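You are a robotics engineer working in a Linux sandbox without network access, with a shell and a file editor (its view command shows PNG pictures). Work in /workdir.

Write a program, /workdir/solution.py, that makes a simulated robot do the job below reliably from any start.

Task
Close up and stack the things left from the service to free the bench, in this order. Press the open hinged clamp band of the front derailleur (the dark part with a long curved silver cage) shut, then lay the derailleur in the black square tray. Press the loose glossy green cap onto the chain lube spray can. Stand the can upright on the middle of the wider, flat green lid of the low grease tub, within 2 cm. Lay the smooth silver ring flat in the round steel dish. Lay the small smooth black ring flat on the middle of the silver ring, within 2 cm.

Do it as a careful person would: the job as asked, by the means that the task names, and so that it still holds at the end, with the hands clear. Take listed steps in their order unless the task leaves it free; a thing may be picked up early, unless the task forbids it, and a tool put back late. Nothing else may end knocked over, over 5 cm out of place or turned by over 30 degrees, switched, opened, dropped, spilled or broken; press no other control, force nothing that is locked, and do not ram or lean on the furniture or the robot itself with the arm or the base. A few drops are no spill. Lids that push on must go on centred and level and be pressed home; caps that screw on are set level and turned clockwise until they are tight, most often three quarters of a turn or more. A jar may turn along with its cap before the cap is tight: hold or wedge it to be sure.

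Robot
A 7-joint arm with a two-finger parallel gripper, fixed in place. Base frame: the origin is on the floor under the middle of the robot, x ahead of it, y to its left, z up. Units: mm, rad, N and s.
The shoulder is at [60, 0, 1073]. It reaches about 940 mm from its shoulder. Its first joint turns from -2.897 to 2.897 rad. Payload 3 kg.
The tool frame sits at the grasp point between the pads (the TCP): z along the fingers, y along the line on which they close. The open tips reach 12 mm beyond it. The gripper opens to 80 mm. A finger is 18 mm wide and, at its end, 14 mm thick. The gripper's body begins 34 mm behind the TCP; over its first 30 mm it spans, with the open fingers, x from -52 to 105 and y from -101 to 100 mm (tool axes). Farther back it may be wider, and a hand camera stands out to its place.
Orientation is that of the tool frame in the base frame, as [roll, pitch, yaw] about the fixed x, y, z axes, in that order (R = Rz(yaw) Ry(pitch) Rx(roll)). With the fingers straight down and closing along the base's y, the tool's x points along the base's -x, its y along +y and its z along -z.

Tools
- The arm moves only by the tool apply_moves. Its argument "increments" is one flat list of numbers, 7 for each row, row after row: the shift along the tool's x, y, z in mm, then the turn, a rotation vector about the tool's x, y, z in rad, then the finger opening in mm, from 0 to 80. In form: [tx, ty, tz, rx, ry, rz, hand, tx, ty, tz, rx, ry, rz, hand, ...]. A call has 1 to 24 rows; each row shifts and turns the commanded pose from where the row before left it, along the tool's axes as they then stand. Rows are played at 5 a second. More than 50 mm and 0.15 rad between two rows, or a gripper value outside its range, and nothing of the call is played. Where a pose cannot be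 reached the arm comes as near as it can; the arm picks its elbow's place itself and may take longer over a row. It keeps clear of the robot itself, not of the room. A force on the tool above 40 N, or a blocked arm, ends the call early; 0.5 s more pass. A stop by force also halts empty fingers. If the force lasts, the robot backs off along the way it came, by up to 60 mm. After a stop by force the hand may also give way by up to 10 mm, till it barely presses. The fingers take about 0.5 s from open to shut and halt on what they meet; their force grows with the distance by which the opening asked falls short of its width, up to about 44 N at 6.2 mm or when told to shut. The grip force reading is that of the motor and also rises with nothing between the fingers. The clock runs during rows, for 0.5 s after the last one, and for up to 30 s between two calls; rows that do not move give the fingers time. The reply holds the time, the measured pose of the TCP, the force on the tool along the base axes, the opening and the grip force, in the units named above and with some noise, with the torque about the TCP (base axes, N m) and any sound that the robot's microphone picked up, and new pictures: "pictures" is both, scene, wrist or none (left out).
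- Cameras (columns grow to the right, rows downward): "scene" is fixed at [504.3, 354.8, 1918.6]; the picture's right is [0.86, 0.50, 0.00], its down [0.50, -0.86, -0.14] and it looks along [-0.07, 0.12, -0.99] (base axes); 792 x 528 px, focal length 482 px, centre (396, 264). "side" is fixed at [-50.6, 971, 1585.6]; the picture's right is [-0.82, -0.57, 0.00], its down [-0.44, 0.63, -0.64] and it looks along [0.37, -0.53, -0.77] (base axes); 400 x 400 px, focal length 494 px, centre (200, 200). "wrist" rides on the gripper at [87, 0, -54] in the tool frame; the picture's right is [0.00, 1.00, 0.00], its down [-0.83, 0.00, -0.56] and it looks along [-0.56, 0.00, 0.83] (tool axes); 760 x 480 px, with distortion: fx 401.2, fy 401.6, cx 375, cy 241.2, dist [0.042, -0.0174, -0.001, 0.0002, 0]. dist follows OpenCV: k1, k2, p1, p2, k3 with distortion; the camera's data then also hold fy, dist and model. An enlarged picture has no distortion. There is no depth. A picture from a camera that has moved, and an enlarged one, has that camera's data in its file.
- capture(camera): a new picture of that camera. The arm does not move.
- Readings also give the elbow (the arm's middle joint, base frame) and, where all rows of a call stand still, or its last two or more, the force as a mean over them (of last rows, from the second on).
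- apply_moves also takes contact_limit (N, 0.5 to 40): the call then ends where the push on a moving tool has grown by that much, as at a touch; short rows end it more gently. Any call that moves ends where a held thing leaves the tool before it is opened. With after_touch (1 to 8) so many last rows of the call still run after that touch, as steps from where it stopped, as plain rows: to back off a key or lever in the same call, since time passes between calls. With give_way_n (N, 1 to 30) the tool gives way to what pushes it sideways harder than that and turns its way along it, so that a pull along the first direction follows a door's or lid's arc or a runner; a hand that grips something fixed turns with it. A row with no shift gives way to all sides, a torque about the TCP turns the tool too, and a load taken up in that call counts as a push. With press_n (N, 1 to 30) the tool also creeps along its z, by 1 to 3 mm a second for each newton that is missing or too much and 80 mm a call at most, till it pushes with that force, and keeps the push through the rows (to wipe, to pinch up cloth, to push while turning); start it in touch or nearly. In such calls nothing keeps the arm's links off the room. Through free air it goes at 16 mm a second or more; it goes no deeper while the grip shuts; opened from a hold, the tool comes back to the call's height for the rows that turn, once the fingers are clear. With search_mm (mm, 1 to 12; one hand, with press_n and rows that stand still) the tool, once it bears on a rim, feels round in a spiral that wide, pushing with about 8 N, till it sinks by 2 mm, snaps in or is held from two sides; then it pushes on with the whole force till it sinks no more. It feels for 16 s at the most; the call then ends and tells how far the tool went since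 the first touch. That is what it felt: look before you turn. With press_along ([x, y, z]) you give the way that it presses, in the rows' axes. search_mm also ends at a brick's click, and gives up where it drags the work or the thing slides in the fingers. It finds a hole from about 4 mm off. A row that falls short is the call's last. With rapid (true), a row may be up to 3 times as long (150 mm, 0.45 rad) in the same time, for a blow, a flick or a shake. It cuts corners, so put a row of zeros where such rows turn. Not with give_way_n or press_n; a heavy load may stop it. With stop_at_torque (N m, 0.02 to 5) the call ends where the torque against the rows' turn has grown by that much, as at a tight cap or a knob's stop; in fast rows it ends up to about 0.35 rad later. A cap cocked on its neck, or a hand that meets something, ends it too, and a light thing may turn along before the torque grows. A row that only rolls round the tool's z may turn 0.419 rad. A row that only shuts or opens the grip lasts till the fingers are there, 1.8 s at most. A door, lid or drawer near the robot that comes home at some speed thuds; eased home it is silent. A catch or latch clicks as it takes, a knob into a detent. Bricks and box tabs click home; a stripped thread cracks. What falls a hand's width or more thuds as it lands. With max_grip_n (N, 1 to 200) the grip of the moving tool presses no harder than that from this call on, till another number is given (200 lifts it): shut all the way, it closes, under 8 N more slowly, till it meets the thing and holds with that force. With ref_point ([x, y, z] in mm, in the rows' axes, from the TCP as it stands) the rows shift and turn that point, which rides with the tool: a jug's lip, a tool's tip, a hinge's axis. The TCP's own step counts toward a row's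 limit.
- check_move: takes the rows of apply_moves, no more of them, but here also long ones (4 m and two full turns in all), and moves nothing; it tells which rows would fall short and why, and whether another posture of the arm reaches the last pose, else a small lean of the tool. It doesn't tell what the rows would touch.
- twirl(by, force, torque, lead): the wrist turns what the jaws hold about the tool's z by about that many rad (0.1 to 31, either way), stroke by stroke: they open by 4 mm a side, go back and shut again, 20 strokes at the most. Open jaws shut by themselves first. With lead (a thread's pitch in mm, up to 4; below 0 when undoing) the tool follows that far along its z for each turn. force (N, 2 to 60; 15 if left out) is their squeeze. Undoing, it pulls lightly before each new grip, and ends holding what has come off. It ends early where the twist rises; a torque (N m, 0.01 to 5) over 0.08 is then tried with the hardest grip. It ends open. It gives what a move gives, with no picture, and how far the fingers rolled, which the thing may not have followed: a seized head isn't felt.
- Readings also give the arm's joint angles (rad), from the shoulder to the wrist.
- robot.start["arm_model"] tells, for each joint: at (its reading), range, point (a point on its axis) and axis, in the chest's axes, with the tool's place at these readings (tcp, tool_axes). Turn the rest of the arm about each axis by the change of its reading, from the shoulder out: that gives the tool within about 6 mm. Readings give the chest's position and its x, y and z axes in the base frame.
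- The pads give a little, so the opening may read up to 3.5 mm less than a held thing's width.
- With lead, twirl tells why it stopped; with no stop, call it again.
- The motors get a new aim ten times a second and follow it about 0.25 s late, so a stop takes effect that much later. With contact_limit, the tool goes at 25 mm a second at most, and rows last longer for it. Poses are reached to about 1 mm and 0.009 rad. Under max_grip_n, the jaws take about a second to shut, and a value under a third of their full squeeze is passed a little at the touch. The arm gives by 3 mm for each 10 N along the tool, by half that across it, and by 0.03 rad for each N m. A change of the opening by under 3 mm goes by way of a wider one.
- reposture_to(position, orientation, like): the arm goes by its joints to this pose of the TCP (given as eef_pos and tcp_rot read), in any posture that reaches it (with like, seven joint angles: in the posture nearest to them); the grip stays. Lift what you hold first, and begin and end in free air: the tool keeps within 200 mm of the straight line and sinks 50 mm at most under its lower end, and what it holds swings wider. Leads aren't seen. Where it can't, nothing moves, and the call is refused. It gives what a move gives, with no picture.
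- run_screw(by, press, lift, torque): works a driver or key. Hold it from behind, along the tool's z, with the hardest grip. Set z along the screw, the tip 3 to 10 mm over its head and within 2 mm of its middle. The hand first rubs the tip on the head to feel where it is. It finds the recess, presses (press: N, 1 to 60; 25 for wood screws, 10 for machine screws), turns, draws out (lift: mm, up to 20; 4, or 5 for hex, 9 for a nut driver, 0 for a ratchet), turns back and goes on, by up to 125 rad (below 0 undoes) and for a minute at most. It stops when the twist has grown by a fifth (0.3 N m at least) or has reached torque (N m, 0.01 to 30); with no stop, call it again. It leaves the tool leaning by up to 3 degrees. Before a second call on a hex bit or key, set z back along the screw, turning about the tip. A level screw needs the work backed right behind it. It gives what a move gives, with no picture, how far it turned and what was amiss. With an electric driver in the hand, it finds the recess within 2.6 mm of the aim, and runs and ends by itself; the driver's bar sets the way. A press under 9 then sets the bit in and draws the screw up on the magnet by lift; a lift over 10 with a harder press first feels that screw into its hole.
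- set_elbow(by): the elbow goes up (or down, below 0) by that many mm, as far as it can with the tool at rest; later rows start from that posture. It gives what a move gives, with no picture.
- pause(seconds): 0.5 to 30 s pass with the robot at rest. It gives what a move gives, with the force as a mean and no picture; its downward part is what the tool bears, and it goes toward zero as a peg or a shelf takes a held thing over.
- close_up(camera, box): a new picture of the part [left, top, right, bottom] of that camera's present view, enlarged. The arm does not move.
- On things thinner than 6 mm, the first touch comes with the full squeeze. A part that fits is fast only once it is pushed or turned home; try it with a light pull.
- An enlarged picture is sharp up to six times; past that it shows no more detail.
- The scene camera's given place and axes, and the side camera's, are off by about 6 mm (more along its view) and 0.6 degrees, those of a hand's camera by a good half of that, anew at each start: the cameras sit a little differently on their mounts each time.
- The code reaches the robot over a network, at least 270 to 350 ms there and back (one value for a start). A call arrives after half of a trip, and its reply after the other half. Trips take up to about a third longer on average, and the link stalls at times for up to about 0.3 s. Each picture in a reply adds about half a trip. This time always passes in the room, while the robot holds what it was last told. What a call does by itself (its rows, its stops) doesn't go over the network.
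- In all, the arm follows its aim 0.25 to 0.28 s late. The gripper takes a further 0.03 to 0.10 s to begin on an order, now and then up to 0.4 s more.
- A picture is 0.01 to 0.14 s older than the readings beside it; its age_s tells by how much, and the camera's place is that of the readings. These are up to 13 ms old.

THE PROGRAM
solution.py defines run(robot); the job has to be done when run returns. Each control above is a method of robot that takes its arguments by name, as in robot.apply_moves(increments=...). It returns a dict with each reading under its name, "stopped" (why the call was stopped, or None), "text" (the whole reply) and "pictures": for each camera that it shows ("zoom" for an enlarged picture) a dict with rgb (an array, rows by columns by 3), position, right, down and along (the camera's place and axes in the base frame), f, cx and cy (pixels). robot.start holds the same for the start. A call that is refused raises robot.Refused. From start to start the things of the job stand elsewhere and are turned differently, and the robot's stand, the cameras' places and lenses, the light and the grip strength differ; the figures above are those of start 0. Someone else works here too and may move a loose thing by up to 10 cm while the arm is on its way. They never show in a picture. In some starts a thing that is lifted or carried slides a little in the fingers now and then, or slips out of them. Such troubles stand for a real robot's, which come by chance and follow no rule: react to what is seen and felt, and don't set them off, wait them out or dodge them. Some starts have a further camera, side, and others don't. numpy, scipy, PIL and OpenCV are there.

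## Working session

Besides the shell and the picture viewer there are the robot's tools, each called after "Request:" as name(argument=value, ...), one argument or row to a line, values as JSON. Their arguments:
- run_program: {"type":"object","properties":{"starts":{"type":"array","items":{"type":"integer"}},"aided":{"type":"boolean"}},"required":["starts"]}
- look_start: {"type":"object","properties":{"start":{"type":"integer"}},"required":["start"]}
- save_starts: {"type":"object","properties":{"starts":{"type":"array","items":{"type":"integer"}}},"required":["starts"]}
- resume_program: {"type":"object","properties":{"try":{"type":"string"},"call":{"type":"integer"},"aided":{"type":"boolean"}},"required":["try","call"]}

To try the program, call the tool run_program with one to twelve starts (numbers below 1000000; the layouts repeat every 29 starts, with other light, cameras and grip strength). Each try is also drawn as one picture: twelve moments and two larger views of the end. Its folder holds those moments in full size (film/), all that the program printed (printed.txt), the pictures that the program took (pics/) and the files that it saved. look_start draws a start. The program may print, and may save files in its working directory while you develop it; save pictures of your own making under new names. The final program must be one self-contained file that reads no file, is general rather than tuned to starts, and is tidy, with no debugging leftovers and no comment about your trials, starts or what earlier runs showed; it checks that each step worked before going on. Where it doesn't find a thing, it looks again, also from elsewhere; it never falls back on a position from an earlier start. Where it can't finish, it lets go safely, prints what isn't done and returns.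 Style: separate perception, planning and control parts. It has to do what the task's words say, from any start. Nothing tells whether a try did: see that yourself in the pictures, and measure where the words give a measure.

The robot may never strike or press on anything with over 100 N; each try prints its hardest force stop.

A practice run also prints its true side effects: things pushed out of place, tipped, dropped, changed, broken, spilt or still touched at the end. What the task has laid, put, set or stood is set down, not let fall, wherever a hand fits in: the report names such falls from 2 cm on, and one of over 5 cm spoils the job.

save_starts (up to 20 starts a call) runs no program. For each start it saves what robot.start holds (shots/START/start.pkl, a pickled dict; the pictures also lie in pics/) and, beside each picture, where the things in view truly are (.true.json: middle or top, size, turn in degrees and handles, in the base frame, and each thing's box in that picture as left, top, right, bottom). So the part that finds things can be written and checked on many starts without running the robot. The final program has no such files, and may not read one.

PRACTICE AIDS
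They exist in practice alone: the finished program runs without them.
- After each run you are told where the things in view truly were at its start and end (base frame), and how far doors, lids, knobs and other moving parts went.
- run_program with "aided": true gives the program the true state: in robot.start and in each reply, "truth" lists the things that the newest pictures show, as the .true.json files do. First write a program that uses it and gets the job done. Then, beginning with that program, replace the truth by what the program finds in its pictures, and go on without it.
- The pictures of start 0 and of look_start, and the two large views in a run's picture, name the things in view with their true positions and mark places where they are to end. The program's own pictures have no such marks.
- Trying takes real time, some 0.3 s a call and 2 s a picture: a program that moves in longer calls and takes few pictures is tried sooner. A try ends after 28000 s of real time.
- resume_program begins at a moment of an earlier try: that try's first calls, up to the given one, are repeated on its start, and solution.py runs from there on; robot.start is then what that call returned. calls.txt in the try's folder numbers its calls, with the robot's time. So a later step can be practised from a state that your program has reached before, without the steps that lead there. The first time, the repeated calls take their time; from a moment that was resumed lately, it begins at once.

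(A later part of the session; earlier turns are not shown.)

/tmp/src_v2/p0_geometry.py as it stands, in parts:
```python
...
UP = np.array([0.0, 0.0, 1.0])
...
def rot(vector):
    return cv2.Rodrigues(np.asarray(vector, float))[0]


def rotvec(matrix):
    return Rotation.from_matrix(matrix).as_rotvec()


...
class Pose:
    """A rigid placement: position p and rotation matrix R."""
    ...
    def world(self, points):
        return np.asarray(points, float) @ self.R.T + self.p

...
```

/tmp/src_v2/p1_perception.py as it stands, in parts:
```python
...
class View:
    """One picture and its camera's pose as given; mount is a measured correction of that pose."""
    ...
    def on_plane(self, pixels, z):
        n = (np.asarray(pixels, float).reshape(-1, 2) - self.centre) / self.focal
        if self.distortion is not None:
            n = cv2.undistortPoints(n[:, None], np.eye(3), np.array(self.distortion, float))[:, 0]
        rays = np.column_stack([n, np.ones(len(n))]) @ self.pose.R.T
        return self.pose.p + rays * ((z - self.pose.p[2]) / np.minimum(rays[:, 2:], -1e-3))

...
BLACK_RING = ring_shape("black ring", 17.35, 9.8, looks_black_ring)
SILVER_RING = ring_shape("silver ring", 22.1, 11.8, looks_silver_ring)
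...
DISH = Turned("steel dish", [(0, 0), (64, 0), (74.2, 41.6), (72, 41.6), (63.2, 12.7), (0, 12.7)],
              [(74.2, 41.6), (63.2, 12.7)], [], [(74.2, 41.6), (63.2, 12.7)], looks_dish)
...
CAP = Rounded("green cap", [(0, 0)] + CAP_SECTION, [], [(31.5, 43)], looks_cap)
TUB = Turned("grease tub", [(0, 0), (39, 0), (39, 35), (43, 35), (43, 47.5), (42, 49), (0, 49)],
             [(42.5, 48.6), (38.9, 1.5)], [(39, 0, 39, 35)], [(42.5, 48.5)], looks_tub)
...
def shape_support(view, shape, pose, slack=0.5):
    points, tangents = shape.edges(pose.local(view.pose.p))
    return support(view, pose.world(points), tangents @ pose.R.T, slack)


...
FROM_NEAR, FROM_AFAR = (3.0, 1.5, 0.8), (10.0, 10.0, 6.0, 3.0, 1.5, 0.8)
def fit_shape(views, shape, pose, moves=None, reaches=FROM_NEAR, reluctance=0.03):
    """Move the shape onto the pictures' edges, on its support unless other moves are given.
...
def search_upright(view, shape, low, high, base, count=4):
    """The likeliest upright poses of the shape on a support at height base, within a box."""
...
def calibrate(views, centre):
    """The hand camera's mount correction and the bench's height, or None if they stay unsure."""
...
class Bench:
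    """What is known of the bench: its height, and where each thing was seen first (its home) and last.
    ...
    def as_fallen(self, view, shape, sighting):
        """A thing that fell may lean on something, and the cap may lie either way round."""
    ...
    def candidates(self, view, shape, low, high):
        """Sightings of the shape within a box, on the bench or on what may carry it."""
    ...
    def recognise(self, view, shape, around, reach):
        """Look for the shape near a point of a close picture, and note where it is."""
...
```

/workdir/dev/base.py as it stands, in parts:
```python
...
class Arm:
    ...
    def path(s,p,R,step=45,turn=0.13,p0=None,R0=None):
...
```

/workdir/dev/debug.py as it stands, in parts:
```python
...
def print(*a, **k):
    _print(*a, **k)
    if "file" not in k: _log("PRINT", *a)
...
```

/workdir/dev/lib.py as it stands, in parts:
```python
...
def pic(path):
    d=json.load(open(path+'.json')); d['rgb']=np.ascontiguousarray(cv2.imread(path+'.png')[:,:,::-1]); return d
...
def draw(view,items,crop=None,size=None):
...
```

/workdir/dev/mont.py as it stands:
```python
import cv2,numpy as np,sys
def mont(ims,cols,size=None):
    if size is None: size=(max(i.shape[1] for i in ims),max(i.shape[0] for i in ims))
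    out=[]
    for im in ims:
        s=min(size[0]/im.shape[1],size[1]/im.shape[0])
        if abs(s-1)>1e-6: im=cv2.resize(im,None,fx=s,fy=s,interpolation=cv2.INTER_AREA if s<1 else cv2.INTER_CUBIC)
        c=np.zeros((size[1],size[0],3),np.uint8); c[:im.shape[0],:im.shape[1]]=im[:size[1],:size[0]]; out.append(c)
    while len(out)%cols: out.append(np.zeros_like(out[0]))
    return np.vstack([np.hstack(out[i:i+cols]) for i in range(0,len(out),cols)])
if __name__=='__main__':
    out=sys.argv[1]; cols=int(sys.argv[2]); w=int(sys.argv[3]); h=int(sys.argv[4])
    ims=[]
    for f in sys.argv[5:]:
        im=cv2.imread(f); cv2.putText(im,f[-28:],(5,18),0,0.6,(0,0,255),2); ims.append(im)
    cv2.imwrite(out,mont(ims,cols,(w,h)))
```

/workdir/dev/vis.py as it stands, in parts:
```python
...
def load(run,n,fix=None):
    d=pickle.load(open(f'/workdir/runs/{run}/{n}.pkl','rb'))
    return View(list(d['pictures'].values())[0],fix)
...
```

View /workdir/view/m1.png

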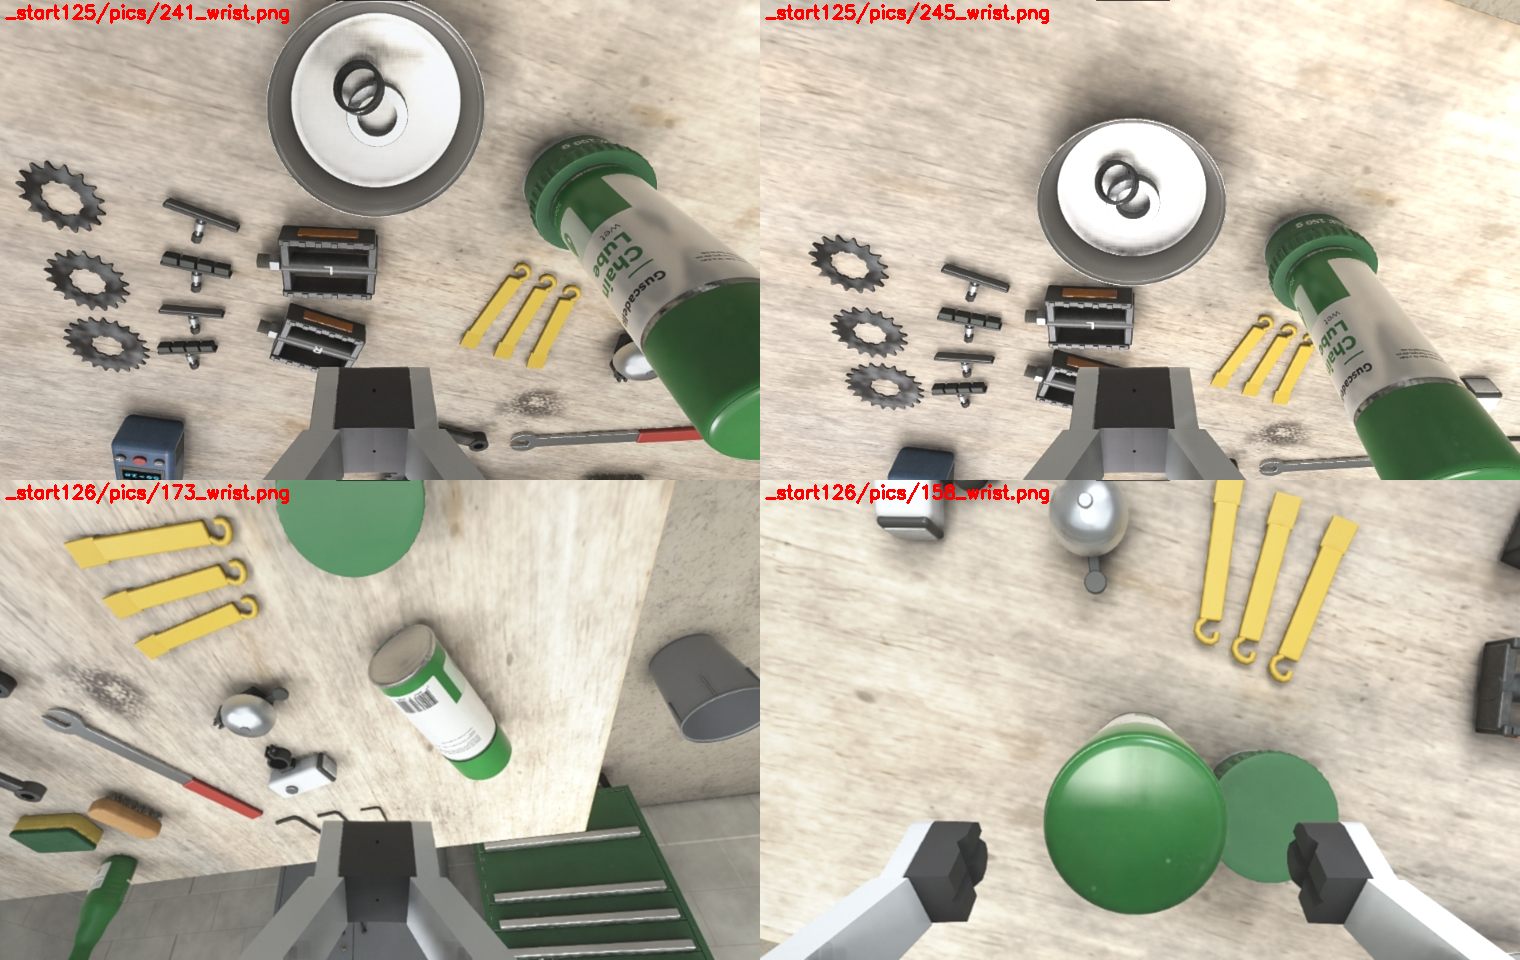

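View /workdir/view/m2.png

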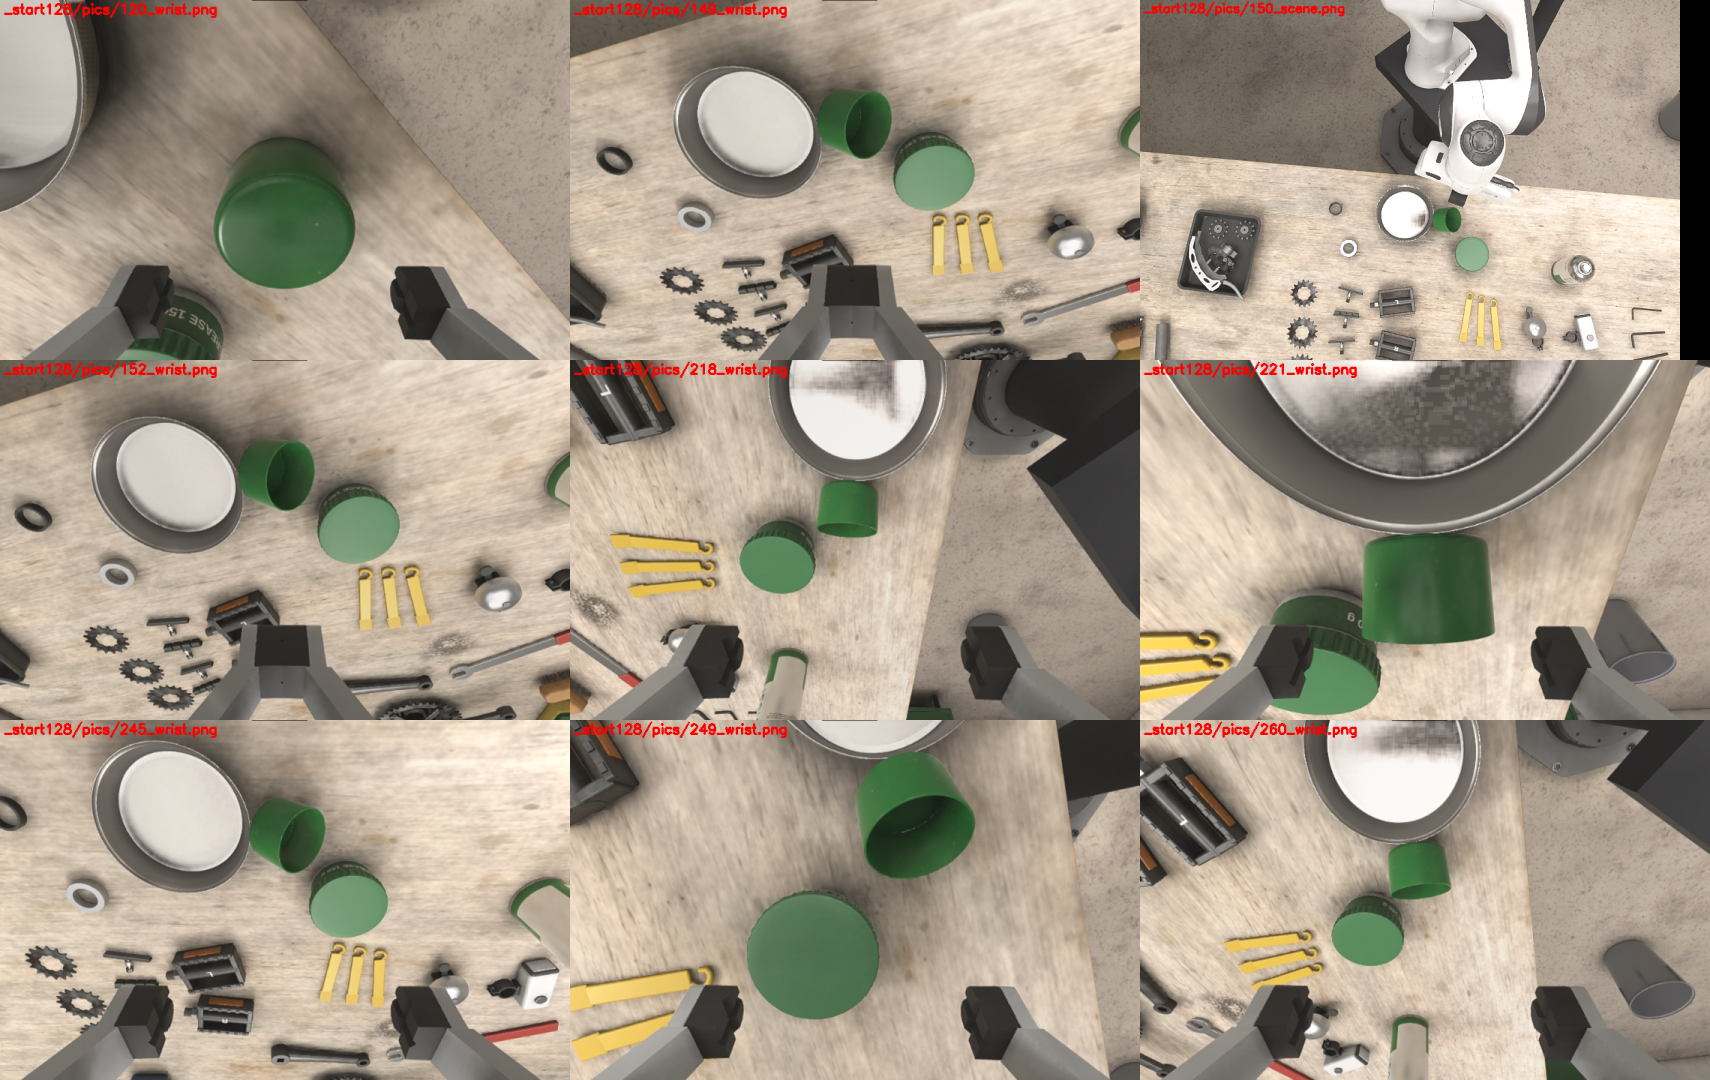

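```bash
cd /workdir && ls dev; cat > /tmp/probe.py <<'EOF'
import numpy as np
from scipy.spatial.transform import Rotation
def run(robot):
    def show(r):
        R=Rotation.from_euler("xyz",r["tcp_rot"]).as_matrix()
        print(r["time_s"],r["eef_pos"],R[:,2].round(2),r["force"],r["opening"],r["gripper_force"],[l[:60] for l in r["text"].splitlines() if l.startswith(("heard","stopped"))],[(t["name"][:5],t["centre"],t.get("tilt")) for t in r["truth"] if t["name"] in ("lid","chain lube can")])
    r=robot.start; show(r)
    R=Rotation.from_euler("xyz",r["tcp_rot"]).as_matrix()
    for k in range(2):
        r=robot.apply_moves(increments=[*(R.T@[0,0,12]),0,0,0,JAWS]*3,pictures="both"); show(r)
        if r["stopped"]: break
    r=robot.pause(seconds=2.0); r=robot.apply_moves(increments=[0,0,0,0,0,0,JAWS],pictures="both"); show(r)
EOF
(echo "JAWS=0"; cat /tmp/probe.py) > solution.py
```

```text
base.py
calls.py
debug.py
e1.py
e2.py
e3.py
e4.py
e5.py
ed.py
fix0.npy
held.py
lib.py
mk.sh
mont.py
recal.py
rl.py
showp.py
sum.py
t1.py
t10.py
t11.py
t12.py
t13.py
t14.py
t15.py
t16.py
t17.py
t18.py
t19.py
t2.py
t20.py
t21.py
t22.py
t23.py
t24.py
t25.py
t26.py
t27.py
t28.py
t29.py
t3.py
t30.py
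t31.py
t32.py
t33.py
t34.py
t35.py
t4.py
t40.py
t41.py
t42.py
t5.py
t6.py
t7.py
t8.py
t9.py
truth.py
ups.py
vis.py
x_drop.py
x_resume.py
x_slide.py
x_slip.py
x_steps.py
x_survey.py
x_upset.py
x_upset2.py
x_upset3.py
```

Request:
resume_program(
  try="049_start126",
  call=137,
  aided=true,
)

```text
start 126: the program ran to its end; ended at 362 s after 4 calls; force stops 0; side effects: none; picture: runs/050_start126/film.png
truly, at the start (base frame, mm): derailleur clamp band middle [537.0, 388.0, 799.0], turned to 100.0 degrees (shut 0.0, open 100.0); front derailleur middle [538.0, 432.0, 779.0], turned 37.0 degrees; gear tray top [713.0, 335.0, 763.0], turned -69.0 degrees; chain lube can middle [142.0, 856.0, 841.0], turned -41.0 degrees; grease tub lid middle [201.0, 781.0, 802.0], turned -45.0 degrees; headset cup middle [398.0, 632.0, 766.0], turned 130.0 degrees; parts dish top [269.0, 551.0, 774.0], turned -54.0 degrees; headset spacer middle [393.0, 464.0, 765.0], turned 50.0 degrees; steel parts dish middle [269.0, 551.0, 781.0], turned -54.0 degrees; lid middle [120.0, 672.0, 783.0], turned -45.0 degrees; derailleur cable arm middle [515.0, 516.0, 797.0], turned to -0.0 degrees (shut 0.0, open 25.0)
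truly, at the end (base frame, mm): derailleur clamp band middle [724.0, 312.0, 790.0], turned to -0.0 degrees (shut 0.0, open 100.0); front derailleur middle [723.0, 339.0, 782.0], turned 91.0 degrees; gear tray top [714.0, 335.0, 763.0], turned -69.0 degrees; chain lube can middle [148.0, 851.0, 841.0], turned -48.0 degrees; grease tub lid middle [201.0, 781.0, 802.0], turned -45.0 degrees; headset cup middle [398.0, 632.0, 766.0], turned 130.0 degrees; parts dish top [269.0, 551.0, 774.0], turned -54.0 degrees; headset spacer middle [393.0, 464.0, 765.0], turned 50.0 degrees; lid middle [148.0, 851.0, 913.0], turned 23.0 degrees; grease tub middle [201.0, 781.0, 782.0], turned -45.0 degrees; bell lever middle [182.0, 986.0, 777.0], turned to -0.0 degrees (shut 0.0, open 20.0); bicycle bell middle [204.0, 1031.0, 782.0], turned -25.0 degrees; tyre lever middle [264.0, 951.0, 764.0], turned 53.0 degrees; tyre lever middle [286.0, 921.0, 764.0], turned 46.0 degrees; tyre lever middle [308.0, 891.0, 764.0], turned 39.0 degrees; lamp key middle [112.0, 1121.0, 790.0], slid to -0.0 (shut 0.0, open 2.0)
truly, parts that move: derailleur clamp band turns from 0 (shut) to 100 (open) degrees: 100 at the start, -0 to 100 on the way, -0 at the end; derailleur cable arm turns from 0 (shut) to 25 (open) degrees: -0 at the start, -0 to -0 on the way, -0 at the end; derailleur cage slides from 0 (shut) to 12 (open) mm: -0 at the start, -0 to -0 on the way, -0 at the end; left pedal spindle turns from 0 (shut) to 360 (open) degrees: -0 at the start, -0 to -0 on the way, -0 at the end; bell lever turns from 0 (shut) to 20 (open) degrees: -0 at the start, -0 to -0 on the way, -0 at the end; kickstand foot slides from 0 (shut) to 40 (open) mm: 0 at the start, 0 to 0 on the way, 0 at the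 end; kickstand lock collar turns from 0 (shut) to 180 (open) degrees: -0 at the start, -0 to -0 on the way, -0 at the end; lamp key slides from 0 (shut) to 2 (open) mm: -0 at the start, -0 to -0 on the way, -0 at the end
354.0 [140.7, 856.1, 1020.4] [ 0.26  0.44 -0.86] [0.2, 0.0, 0.1] 0.0 21.8 ['stopped in row 6: the held thing left the tool; the commande'] [('chain', [148.0, 851.0, 841.0], 0), ('lid', [148.0, 851.0, 913.0], 0)]
355.5 [140.4, 855.7, 1056.3] [ 0.26  0.44 -0.86] [0.2, 0.2, 0.2] 0.0 21.7 [] [('chain', [148.0, 851.0, 841.0], 0), ('lid', [148.0, 851.0, 913.0], 0)]
357.3 [140.9, 856.5, 1092.2] [ 0.26  0.44 -0.86] [0.7, -0.1, -0.5] 0.0 22.2 [] [('chain', [148.0, 851.0, 841.0], 0), ('lid', [148.0, 851.0, 913.0], 0)]
361.6 [140.8, 856.4, 1092.3] [ 0.26  0.44 -0.86] [0.8, 0.5, 0.4] 0.0 22.3 [] [('chain', [148.0, 851.0, 841.0], 0), ('lid', [148.0, 851.0, 913.0], 0)]
```

```bash
cd /workdir && for f in rl.py recal.py lib.py x_upset3.py x_resume.py sum.py t42.py; do echo "=== $f"; cat dev/$f | head -50; done; nproc
```

```text
=== rl.py
from lib import *
import re
def calib(run):
    import os
    if os.path.exists(f'/workdir/runs/{run}/cal.json'):
        p,r,z=json.load(open(f'/workdir/runs/{run}/cal.json')); return Pose(p,rot(r)),z
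    for l in open(f'/workdir/runs/{run}/log.txt'):
        m=re.search(r"calibrate \('\[(.*?)\]', '\[(.*?)\]', '(.*?)'",l)
        if m: return Pose([float(x) for x in m.group(1).split()],rot([float(x) for x in m.group(2).split()])),float(m.group(3))
def capmap(run):
    ns=[int(re.search(r'#(\d+) capture',l).group(1)) for l in open(f'/workdir/runs/{run}/log.txt') if ' capture ' in l]
    fs=[f[:-4] for f in sorted(glob.glob(f'/workdir/runs/{run}/pics/*.png'),key=lambda f:int(f.split('/')[-1].split('_')[0])) if not f.split('/')[-1].startswith('000')]
    return dict(zip(ns,fs))
def run_cam(run):
    from truth import start
    d=pic(f'/workdir/runs/{run}/pics/000_wrist'); s=int(run.split('start')[1])
    m=[re.search(r'camera \[(.*?)\] \[(.*?)\]',l) for l in open(f'/workdir/runs/{run}/log.txt') if ' camera [' in l]
    if m: return Pose([float(x) for x in m[0].group(1).split()],rot([float(x) for x in m[0].group(2).split()]))
def cview(run,n,with_tool=False):
    f=capmap(run)[n]; d=pic(f)
    if not f.endswith('wrist'): return View(d)
    cam=run_cam(run); given=tool=None
    if cam:
        l=[l for l in open(f'/workdir/runs/{run}/log.txt') if f'#{n} capture' in l][0]
        tool=Pose([float(x) for x in re.search(r'eef \[(.*?)\]',l).group(1).split()],camera_pose(d).R@cam.R.T); given=tool@cam
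    v=View(d,given,calib(run)[0]); v.tool=tool
    return v
=== recal.py
from rl import *
import os
for run in sys.argv[1:]:
    cm=capmap(run); ns=[n for n in cm if cm[n].endswith('wrist')][:7]
    m=re.search(r'leads derailleur \[(\S+) (\S+)\]',open(f'/workdir/runs/{run}/log.txt').read())
    vs=[View(pic(cm[n])) for n in ns]
    for v in vs: v.usable[365:]=0
    r=calibrate(vs,np.array([float(m.group(1)),float(m.group(2)),760.]))
    print(run,r[0].p.round(1),rotvec(r[0].R).round(4),round(r[1],2))
    json.dump([list(r[0].p),list(rotvec(r[0].R)),r[1]],open(f'/workdir/runs/{run}/cal.json','w'))
=== lib.py
import glob,json,pickle,sys,time
_src=''.join(open(f).read() for f in sorted(glob.glob('/workdir/src/p*.py')))
open('/tmp/sol_cat.py','w').write(_src)
exec(compile(_src,'/tmp/sol_cat.py','exec'))
from mont import mont
def pic(path):
    d=json.load(open(path+'.json')); d['rgb']=np.ascontiguousarray(cv2.imread(path+'.png')[:,:,::-1]); return d
def pkl(run,n):
    return list(pickle.load(open(f'/workdir/runs/{run}/{n}.pkl','rb'))['pictures'].values())[0]
def draw(view,items,crop=None,size=None):
    im=np.ascontiguousarray(view.rgb[:,:,::-1]).copy(); k=1
    allp=[]
    for shape,pose in items:
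        P,_=shape.edges(pose.local(view.pose.p)); allp.append(view.project(pose.world(P)))
    o=np.zeros(2)
    if crop and allp:
        a=np.vstack(allp); c=(a.min(0)+a.max(0))/2; h=max((a.max(0)-a.min(0)).max()*crop/2,20); o=c-h; k=size/(2*h)
        im=cv2.warpAffine(im,np.array([[k,0,-o[0]*k],[0,k,-o[1]*k]]),(size,size),flags=cv2.INTER_CUBIC)
    for uv in allp:
        for u,v in (uv-o)*k:
            if abs(u)<1e4 and abs(v)<1e4: cv2.circle(im,(int(round(u*16)),int(round(v*16))),12,(0,0,255),-1,cv2.LINE_AA,4)
    return im
=== x_upset3.py

# ---- development: put the cap on its head, then go on
_WHICH = [CAP]
_press = Job.press_cap; _once = []
def _press2(job):
    h, arm = job.handler, job.arm
    if CAP in job.bench.upset and not _once:
        _once.append(1); pose = h.find(CAP)
        if 1 < pose.tilt < 2:
            F = Pose(UP * CAP.height, rot([math.pi, 0.0, 0.0]))
            place = lambda hold: h.planner.righted(Hold(CAP, hold.pose @ F), 0.0, arm.pose)
            h.take(CAP, place, 55, [(c, F @ g) for c, g in fallen_grips(CAP, pose @ F)])
            h.put_down(place(h.hold)); raise Setback("deliberately inverted")
    _press(job)
Job.press_cap = _press2
_init3 = Job.__init__
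def _init4(job, robot): _init3(job, robot); job.steps = job.steps[:1]
Job.__init__ = _init4
=== x_resume.py

# ---- development: go on from a moment at which the can lies on the bench
_init = Job.__init__
def _init2(job, robot):
    _init(job, robot); job.steps = job.steps[2:4]; job.done = {job.steps[0]}
    survey = job.handler.survey
    def survey2(shapes):
        h = job.handler; h.arm.weight(); h.rise(); survey([TUB, DISH])
        home = Pose([*_HOME, h.bench.height])
        h.bench.homes[CAPPED_CAN] = h.bench.poses[CAPPED_CAN] = home; h.bench.upset.add(CAPPED_CAN); h.find(TUB)
    job.handler.survey = survey2
Job.__init__ = _init2
_hinit = Handler.__init__
def _hinit2(h, robot):
    start = dict(robot.start); start["pictures"] = {}
    for name in ("scene", "wrist"): start["pictures"][name] = robot.r.capture(camera=name)["pictures"][name]
    robot.start = start; _hinit(h, robot)
Handler.__init__ = _hinit2
=== sum.py
import sys,re,glob,os
for pat in sys.argv[1:]:
  for d in sorted(glob.glob('/workdir/runs/%s*'%pat)):
    print('==',d.split('/')[-1]); last=''; prev=None; cnt=0; nre=0
    for l in open(d+'/log.txt'):
        l=l.rstrip(); m=re.search(r'#\d+',l)
        if m: last=m.group()
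        show=any(k in l for k in ('PRINT','NOT','STOP','TRUTH-','calibrate','reach'))
        if 'heard' in l and 'snap' not in l: show=True
        if ' seen ' in l and 'NOT' not in l:
            mt=float(re.search(r'match (\S+)',l).group(1)); e=re.search(r'err \[(\S+) (\S+)\]',l)
            show|= mt<0.7 or bool(e and abs(complex(float(e.group(1)),float(e.group(2))))>3.5)
        if ' held ' in l and 'shift' in l:
            v=[float(x) for x in re.search(r'shift \[(.*?)\]',l).group(1).split()]; t=float(re.search(r'turn (\S+)',l).group(1))
            show|= max(map(abs,v))>3 or t>0.05 or float(l.split()[-1])<0.5
        if ' plan ' in l and False: show=True
        if 'All steps are done' in l: show=False
        if 'calibrate' in l and abs(float(l.split("'")[-2])-759.6)<1.0: show=False
        if 'band truth' in l: pass
        if 'gear tray' in l and 'TRUTH' in l and '763.0]' in l: show=False
        if 'band truth' in l and last and int(last[1:])>42 and float(l.split()[-1])>2: show=True
        if '   band ' in l and 'truth' not in l and not l.endswith((' 0',' 5')): show=True
        m=re.search(r'HELD true-tool \[(.*?)\] true-belief \[(.*?)\] tilt (\d+)/(\d+)',l)
        if m:
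            cur=[float(x) for x in m.group(1).split()]+[float(m.group(3))-float(m.group(4))]
            if prev and max(abs(a-b) for a,b in zip(cur,prev))>2.5 and 'touch' not in l: show=True
            prev=cur
        elif re.match(r' *\d+ #\d+ apply',l): prev=None
        if 'set_e' in l or 'repos' in l: nre+=1
        if show and cnt<int(os.environ.get('N',25)): cnt+=1; print(last.ljust(5),re.sub(r' +',' ',re.sub(r'q \[.*?\]','',l))[:230])
=== t42.py
import sys; sys.path.insert(0,'/workdir/dev')
from t26 import *
for run,ns,around in (('032_start6',(194,197,201,205,218,222,225,228,231,234,248,251,255,258),[60,760]),('032_start8',(316,319,322,341,345,348,367,371,384,388,414),[120,750])):
    V=dict(views(run))
    for n in ns:
        b=Bench(); b.height=calib(run)[1]; b.upset={CAPPED_CAN}; t=time.time()
        p=b.recognise(V[n],CAPPED_CAN,np.array(around+[760.]),170)
        print(run,n,'%.1fs'%(time.time()-t), None if p is None else (p.world(UP*81).round(),round(math.degrees(p.bearing)),round(math.degrees(p.tilt)),np.round(shape_support(V[n],CAPPED_CAN,p),2)))
2
```

```bash
cd /workdir && cat > dev/fl.py <<'EOF'
import sys; sys.path.insert(0,'/workdir/dev')
from lib import *
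import os
def fcal(run):
    f=f'/workdir/runs/{run}/cal.json'
    if not os.path.exists(f):
        fs=[x[:-4] for x in sorted(glob.glob(f'/workdir/runs/{run}/pics/*wrist.png')) if '/000' not in x][:5]
        vs=[View(pic(x)) for x in fs]
        for v in vs: v.usable[365:]=0
        c=vs[-1].on_plane([[415,200]],760.)[0]
        r=calibrate(vs,c); json.dump([list(r[0].p),list(rotvec(r[0].R)),r[1]],open(f,'w'))
    p,r,z=json.load(open(f)); return Pose(p,rot(r)),z
def fview(run,n):
    v=View(pic(f'/workdir/runs/{run}/pics/{n:03d}_wrist'),None,fcal(run)[0]); return v
def desc(v,shape,p):
    return '%s tilt %.0f bearing %.0f match %.2f share %.2f'%(p.world(UP*shape.height/2).round(1),math.degrees(p.tilt),math.degrees(p.bearing),*shape_support(v,shape,p))
EOF
cat > dev/t50.py <<'EOF'
from fl import *
run='049_start125'; print(fcal(run)[1]); ims=[]
for n in (241,245):
    v=fview(run,n); b=Bench(); b.height=fcal(run)[1]; b.upset={BLACK_RING}
    b.recognise(v,DISH,np.array([350,612,760.]),100); b.recognise(v,SILVER_RING,np.array([350,612,760.]),100)
    print({s.name:p.p.round(1) for s,p in b.poses.items()})
    old=BLACK_RING.looks_right; BLACK_RING.looks_right=lambda *a:True
    for base in (773,779,785):
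        for s in search_upright(v,BLACK_RING,np.array([290,550.]),np.array([410,670.]),base,3):
            free=fit_shape([v],BLACK_RING,s.pose,np.eye(6)[:5],(6.,3.)+FROM_NEAR,0.3)
            print(n,base,round(s.score,2),desc(v,BLACK_RING,s.pose),old(v,s.pose),'->',desc(v,BLACK_RING,free),old(v,free))
    BLACK_RING.looks_right=old
run='049_start128'; print(fcal(run)[1])
for n in (149,152,218,221,245,249,260):
    v=fview(run,n); v.usable[350:]=0; b=Bench(); b.height=fcal(run)[1]; b.upset={CAP}
    b.poses={DISH:Pose([406,307,b.height]),TUB:Pose([343,499,b.height])}
    around=np.array([340,390,760.])
    for s in b.candidates(v,CAP,around[:2]-170,around[:2]+170):
        f=b.as_fallen(v,CAP,s); print(n,desc(v,CAP,s.pose),'->',desc(v,CAP,f.pose),round(f.match,2))
    p=b.recognise(v,CAP,around,170); print('  ',n,p and desc(v,CAP,p))
    ims.append(draw(v,[(CAP,p)] if p else [],2.0,300) if p else cv2.resize(v.rgb[:,:,::-1],(300,300)))
cv2.imwrite('/workdir/view/m1.png',np.hstack(ims[:6]))
EOF
cd dev && python t50.py
```

```text
758.9852938759292
{'steel dish': array([351. , 611.5, 759. ])}
241 773 0.75 [352.7 589.6 777.9] tilt 0 bearing 0 match 0.87 share 1.00 True -> [351.4 588.3 785.7] tilt 10 bearing -150 match 0.85 share 0.95 True
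241 773 0.4 [346.7 604.8 777.9] tilt 0 bearing 0 match 0.63 share 1.00 False -> [345.2 602.8 793. ] tilt 17 bearing -128 match 0.71 share 1.00 True
241 773 0.3 [379.9 572.8 777.9] tilt 0 bearing 0 match 0.36 share 1.00 False -> [380.7 573.8 777.6] tilt 12 bearing -160 match 0.36 share 0.95 False
241 779 0.8 [352.4 585.8 783.9] tilt 0 bearing 0 match 0.77 share 1.00 True -> [351.9 585.1 790.1] tilt 14 bearing -129 match 0.87 share 1.00 True
241 779 0.43 [345.7 607.8 783.9] tilt 0 bearing 0 match 0.64 share 1.00 True -> [343.7 603.9 800.8] tilt 13 bearing 168 match 0.71 share 1.00 True
241 779 0.3 [378.8 572.5 783.9] tilt 0 bearing 0 match 0.35 share 1.00 False -> [379.5 574.8 790.4] tilt 12 bearing -167 match 0.35 share 0.95 False
241 785 0.81 [351.3 584.5 789.9] tilt 0 bearing 0 match 0.78 share 1.00 True -> [351.5 588.2 785.2] tilt 10 bearing -160 match 0.89 share 0.95 True
241 785 0.42 [345.  602.8 789.9] tilt 0 bearing 0 match 0.68 share 1.00 True -> [343.9 601.8 800.1] tilt 11 bearing -140 match 0.69 share 0.95 True
241 785 0.29 [378.5 572.8 789.9] tilt 0 bearing 0 match 0.33 share 1.00 False -> [379.3 574.7 791.8] tilt 14 bearing -167 match 0.35 share 0.95 False
{'steel dish': array([351.2, 611.9, 759. ])}
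245 773 0.67 [351.7 588.7 777.9] tilt 0 bearing 0 match 0.80 share 1.00 True -> [351.6 588.5 786.2] tilt 22 bearing -130 match 0.92 share 0.95 True
245 773 0.47 [347.4 603.6 777.9] tilt 0 bearing 0 match 0.62 share 1.00 False -> [338.  589.6 813. ] tilt 3 bearing 60 match 0.69 share 1.00 True
245 773 0.31 [312.3 576.1 777.9] tilt 0 bearing 0 match 0.22 share 1.00 False -> [309.3 568.  811.5] tilt 18 bearing -119 match 0.35 share 0.95 False
245 779 0.69 [350.3 586.6 783.9] tilt 0 bearing 0 match 0.81 share 1.00 True -> [351.6 588.5 786.1] tilt 22 bearing -131 match 0.92 share 0.95 True
245 779 0.47 [346.3 604.4 783.9] tilt 0 bearing 0 match 0.65 share 1.00 True -> [338.9 592.2 811.2] tilt 13 bearing 155 match 0.68 share 1.00 True
245 779 0.32 [312.2 573.6 783.9] tilt 0 bearing 0 match 0.23 share 1.00 False -> [309.5 568.7 808.9] tilt 17 bearing -118 match 0.35 share 0.95 False
245 785 0.71 [349.1 584.1 789.9] tilt 0 bearing 0 match 0.81 share 1.00 True -> [351.6 588.4 786.4] tilt 22 bearing -129 match 0.92 share 0.95 True
245 785 0.52 [344.1 601.3 789.9] tilt 0 bearing 0 match 0.67 share 1.00 True -> [335.1 586.5 824.8] tilt 8 bearing 122 match 0.71 share 1.00 True
245 785 0.33 [309.9 573.4 789.9] tilt 0 bearing 0 match 0.23 share 1.00 False -> [307.8 564.4 823.8] tilt 17 bearing -110 match 0.38 share 1.00 False
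759.4708456568711
149 [334.7 385.1 782.5] tilt 0 bearing 0 match 0.40 share 1.00 -> [335.3 385.6 782.5] tilt 0 bearing 0 match 0.42 share 1.00 0.42
149 [333.7 400.7 782.5] tilt 0 bearing 0 match 0.49 share 1.00 -> [334.6 401.9 782.5] tilt 0 bearing 0 match 0.49 share 1.00 0.49
149 [326.  412.4 782.5] tilt 0 bearing 0 match 0.24 share 1.00 -> [330.3 418.2 782.1] tilt 9 bearing -90 match 0.56 share 1.00 0.49
149 [321.3 476.9 831.5] tilt 0 bearing 0 match 0.61 share 1.00 -> [321.9 477.  831.5] tilt 0 bearing 0 match 0.63 share 1.00 0.63
149 [331.6 392.4 792. ] tilt 90 bearing -159 match 0.64 share 1.00 -> [331.7 392.4 792. ] tilt 90 bearing -160 match 0.63 share 1.00 0.63
   149 None
152 [334.9 385.7 782.5] tilt 0 bearing 0 match 0.44 share 1.00 -> [335.1 385.9 782.5] tilt 0 bearing 0 match 0.45 share 1.00 0.45
152 [333.4 397.9 782.5] tilt 0 bearing 0 match 0.52 share 1.00 -> [333.4 397.9 782.5] tilt 0 bearing 0 match 0.52 share 1.00 0.52
152 [325.3 410.7 782.5] tilt 0 bearing 0 match 0.26 share 1.00 -> [319.1 410.1 805.1] tilt 22 bearing 39 match 0.36 share 1.00 0.29
152 [330.1 475.5 831.5] tilt 0 bearing 0 match 0.63 share 1.00 -> [329.8 476.  831.5] tilt 0 bearing 0 match 0.67 share 1.00 0.67
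152 [322.2 478.8 831.5] tilt 0 bearing 0 match 0.60 share 1.00 -> [324.3 477.2 835.3] tilt 13 bearing 119 match 0.78 share 1.00 0.71
152 [330.8 394.2 792. ] tilt 90 bearing -163 match 0.66 share 1.00 -> [331.3 393.5 792. ] tilt 90 bearing -161 match 0.65 share 1.00 0.65
   152 [323.7 477.  835.3] tilt 13 bearing 119 match 0.78 share 1.00
218 [335.7 387.6 782.5] tilt 0 bearing 0 match 0.37 share 1.00 -> [333.8 389.8 786.2] tilt 14 bearing 128 match 0.55 share 1.00 0.48
218 [356.7 465.5 782.5] tilt 0 bearing 0 match 0.22 share 1.00 -> [357.2 465.6 782.5] tilt 0 bearing 0 match 0.23 share 1.00 0.23
218 [335.7 387.  792. ] tilt 90 bearing -52 match 0.73 share 1.00 -> [335.8 386.9 792. ] tilt 90 bearing -52 match 0.72 share 1.00 0.72
   218 [335.8 386.9 792. ] tilt 90 bearing -52 match 0.72 share 1.00
221 [339.2 384.4 782.5] tilt 0 bearing 0 match 0.27 share 0.98 -> [339.4 384.5 782.5] tilt 0 bearing 0 match 0.26 share 1.00 0.26
221 [356.4 454.3 782.5] tilt 0 bearing 0 match 0.10 share 0.59 -> [355.  457.5 782.5] tilt 0 bearing 0 match 0.17 share 0.58 0.17
221 [329.9 398.4 792. ] tilt 90 bearing -59 match 0.72 share 0.64 -> [329.9 398.4 792. ] tilt 90 bearing -59 match 0.71 share 0.64 0.71
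   221 [329.9 398.4 792. ] tilt 90 bearing -59 match 0.71 share 0.64
245 [335.  386.3 782.5] tilt 0 bearing 0 match 0.40 share 1.00 -> [335.4 386.9 782.5] tilt 0 bearing 0 match 0.41 share 1.00 0.41
245 [333.2 397.3 782.5] tilt 0 bearing 0 match 0.39 share 1.00 -> [327.5 392.5 798.8] tilt 15 bearing -102 match 0.49 share 1.00 0.42
245 [336.3 373.6 782.5] tilt 0 bearing 0 match 0.26 share 1.00 -> [334.6 372.4 782.5] tilt 0 bearing 0 match 0.30 share 1.00 0.3
245 [329.2 474.5 831.5] tilt 0 bearing 0 match 0.68 share 1.00 -> [329.2 474.5 831.5] tilt 0 bearing 0 match 0.68 share 1.00 0.68
245 [332.2 394.7 792. ] tilt 90 bearing 31 match 0.62 share 1.00 -> [330.  395.7 792. ] tilt 90 bearing -152 match 0.60 share 1.00 0.6
   245 None
249 [327.6 394.2 782.5] tilt 0 bearing 0 match 0.43 share 0.96 -> [327.8 395.2 788.4] tilt 9 bearing -78 match 0.57 share 1.00 0.5
249 [316.5 402.6 782.5] tilt 0 bearing 0 match 0.48 share 0.97 -> [313.8 402.9 783.2] tilt 12 bearing -131 match 0.51 share 1.00 0.44
249 [337.7 387.6 782.5] tilt 0 bearing 0 match 0.42 share 0.95 -> [337.6 387.5 782.5] tilt 0 bearing 0 match 0.42 share 0.95 0.42
249 [347.7 483.  831.5] tilt 0 bearing 0 match 0.55 share 0.67 -> [345.5 480.7 839.6] tilt 6 bearing -59 match 0.81 share 0.64 0.74
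249 [327.8 392.4 792. ] tilt 90 bearing 64 match 0.41 share 1.00 -> [327.5 392.6 792. ] tilt 90 bearing 63 match 0.42 share 1.00 0.42
249 [358.8 499.  792. ] tilt 90 bearing -155 match 0.38 share 0.77 -> [358.8 499.1 792. ] tilt 90 bearing -155 match 0.37 share 0.77 0.37
   249 [345.1 482.9 839.6] tilt 6 bearing -59 match 0.87 share 0.62
260 [335.7 387.6 782.5] tilt 0 bearing 0 match 0.41 share 1.00 -> [334.6 390.2 786.5] tilt 17 bearing 139 match 0.55 share 1.00 0.48
260 [351.  466.5 782.5] tilt 0 bearing 0 match 0.17 share 1.00 -> [352.8 460.2 800. ] tilt 17 bearing 134 match 0.23 share 1.00 0.16
260 [336.1 388.4 792. ] tilt 90 bearing -50 match 0.74 share 1.00 -> [334.4 390.1 790. ] tilt 100 bearing -54 match 0.87 share 1.00 0.8
   260 [332.9 392.4 790. ] tilt 100 bearing -54 match 0.90 share 1.00
```

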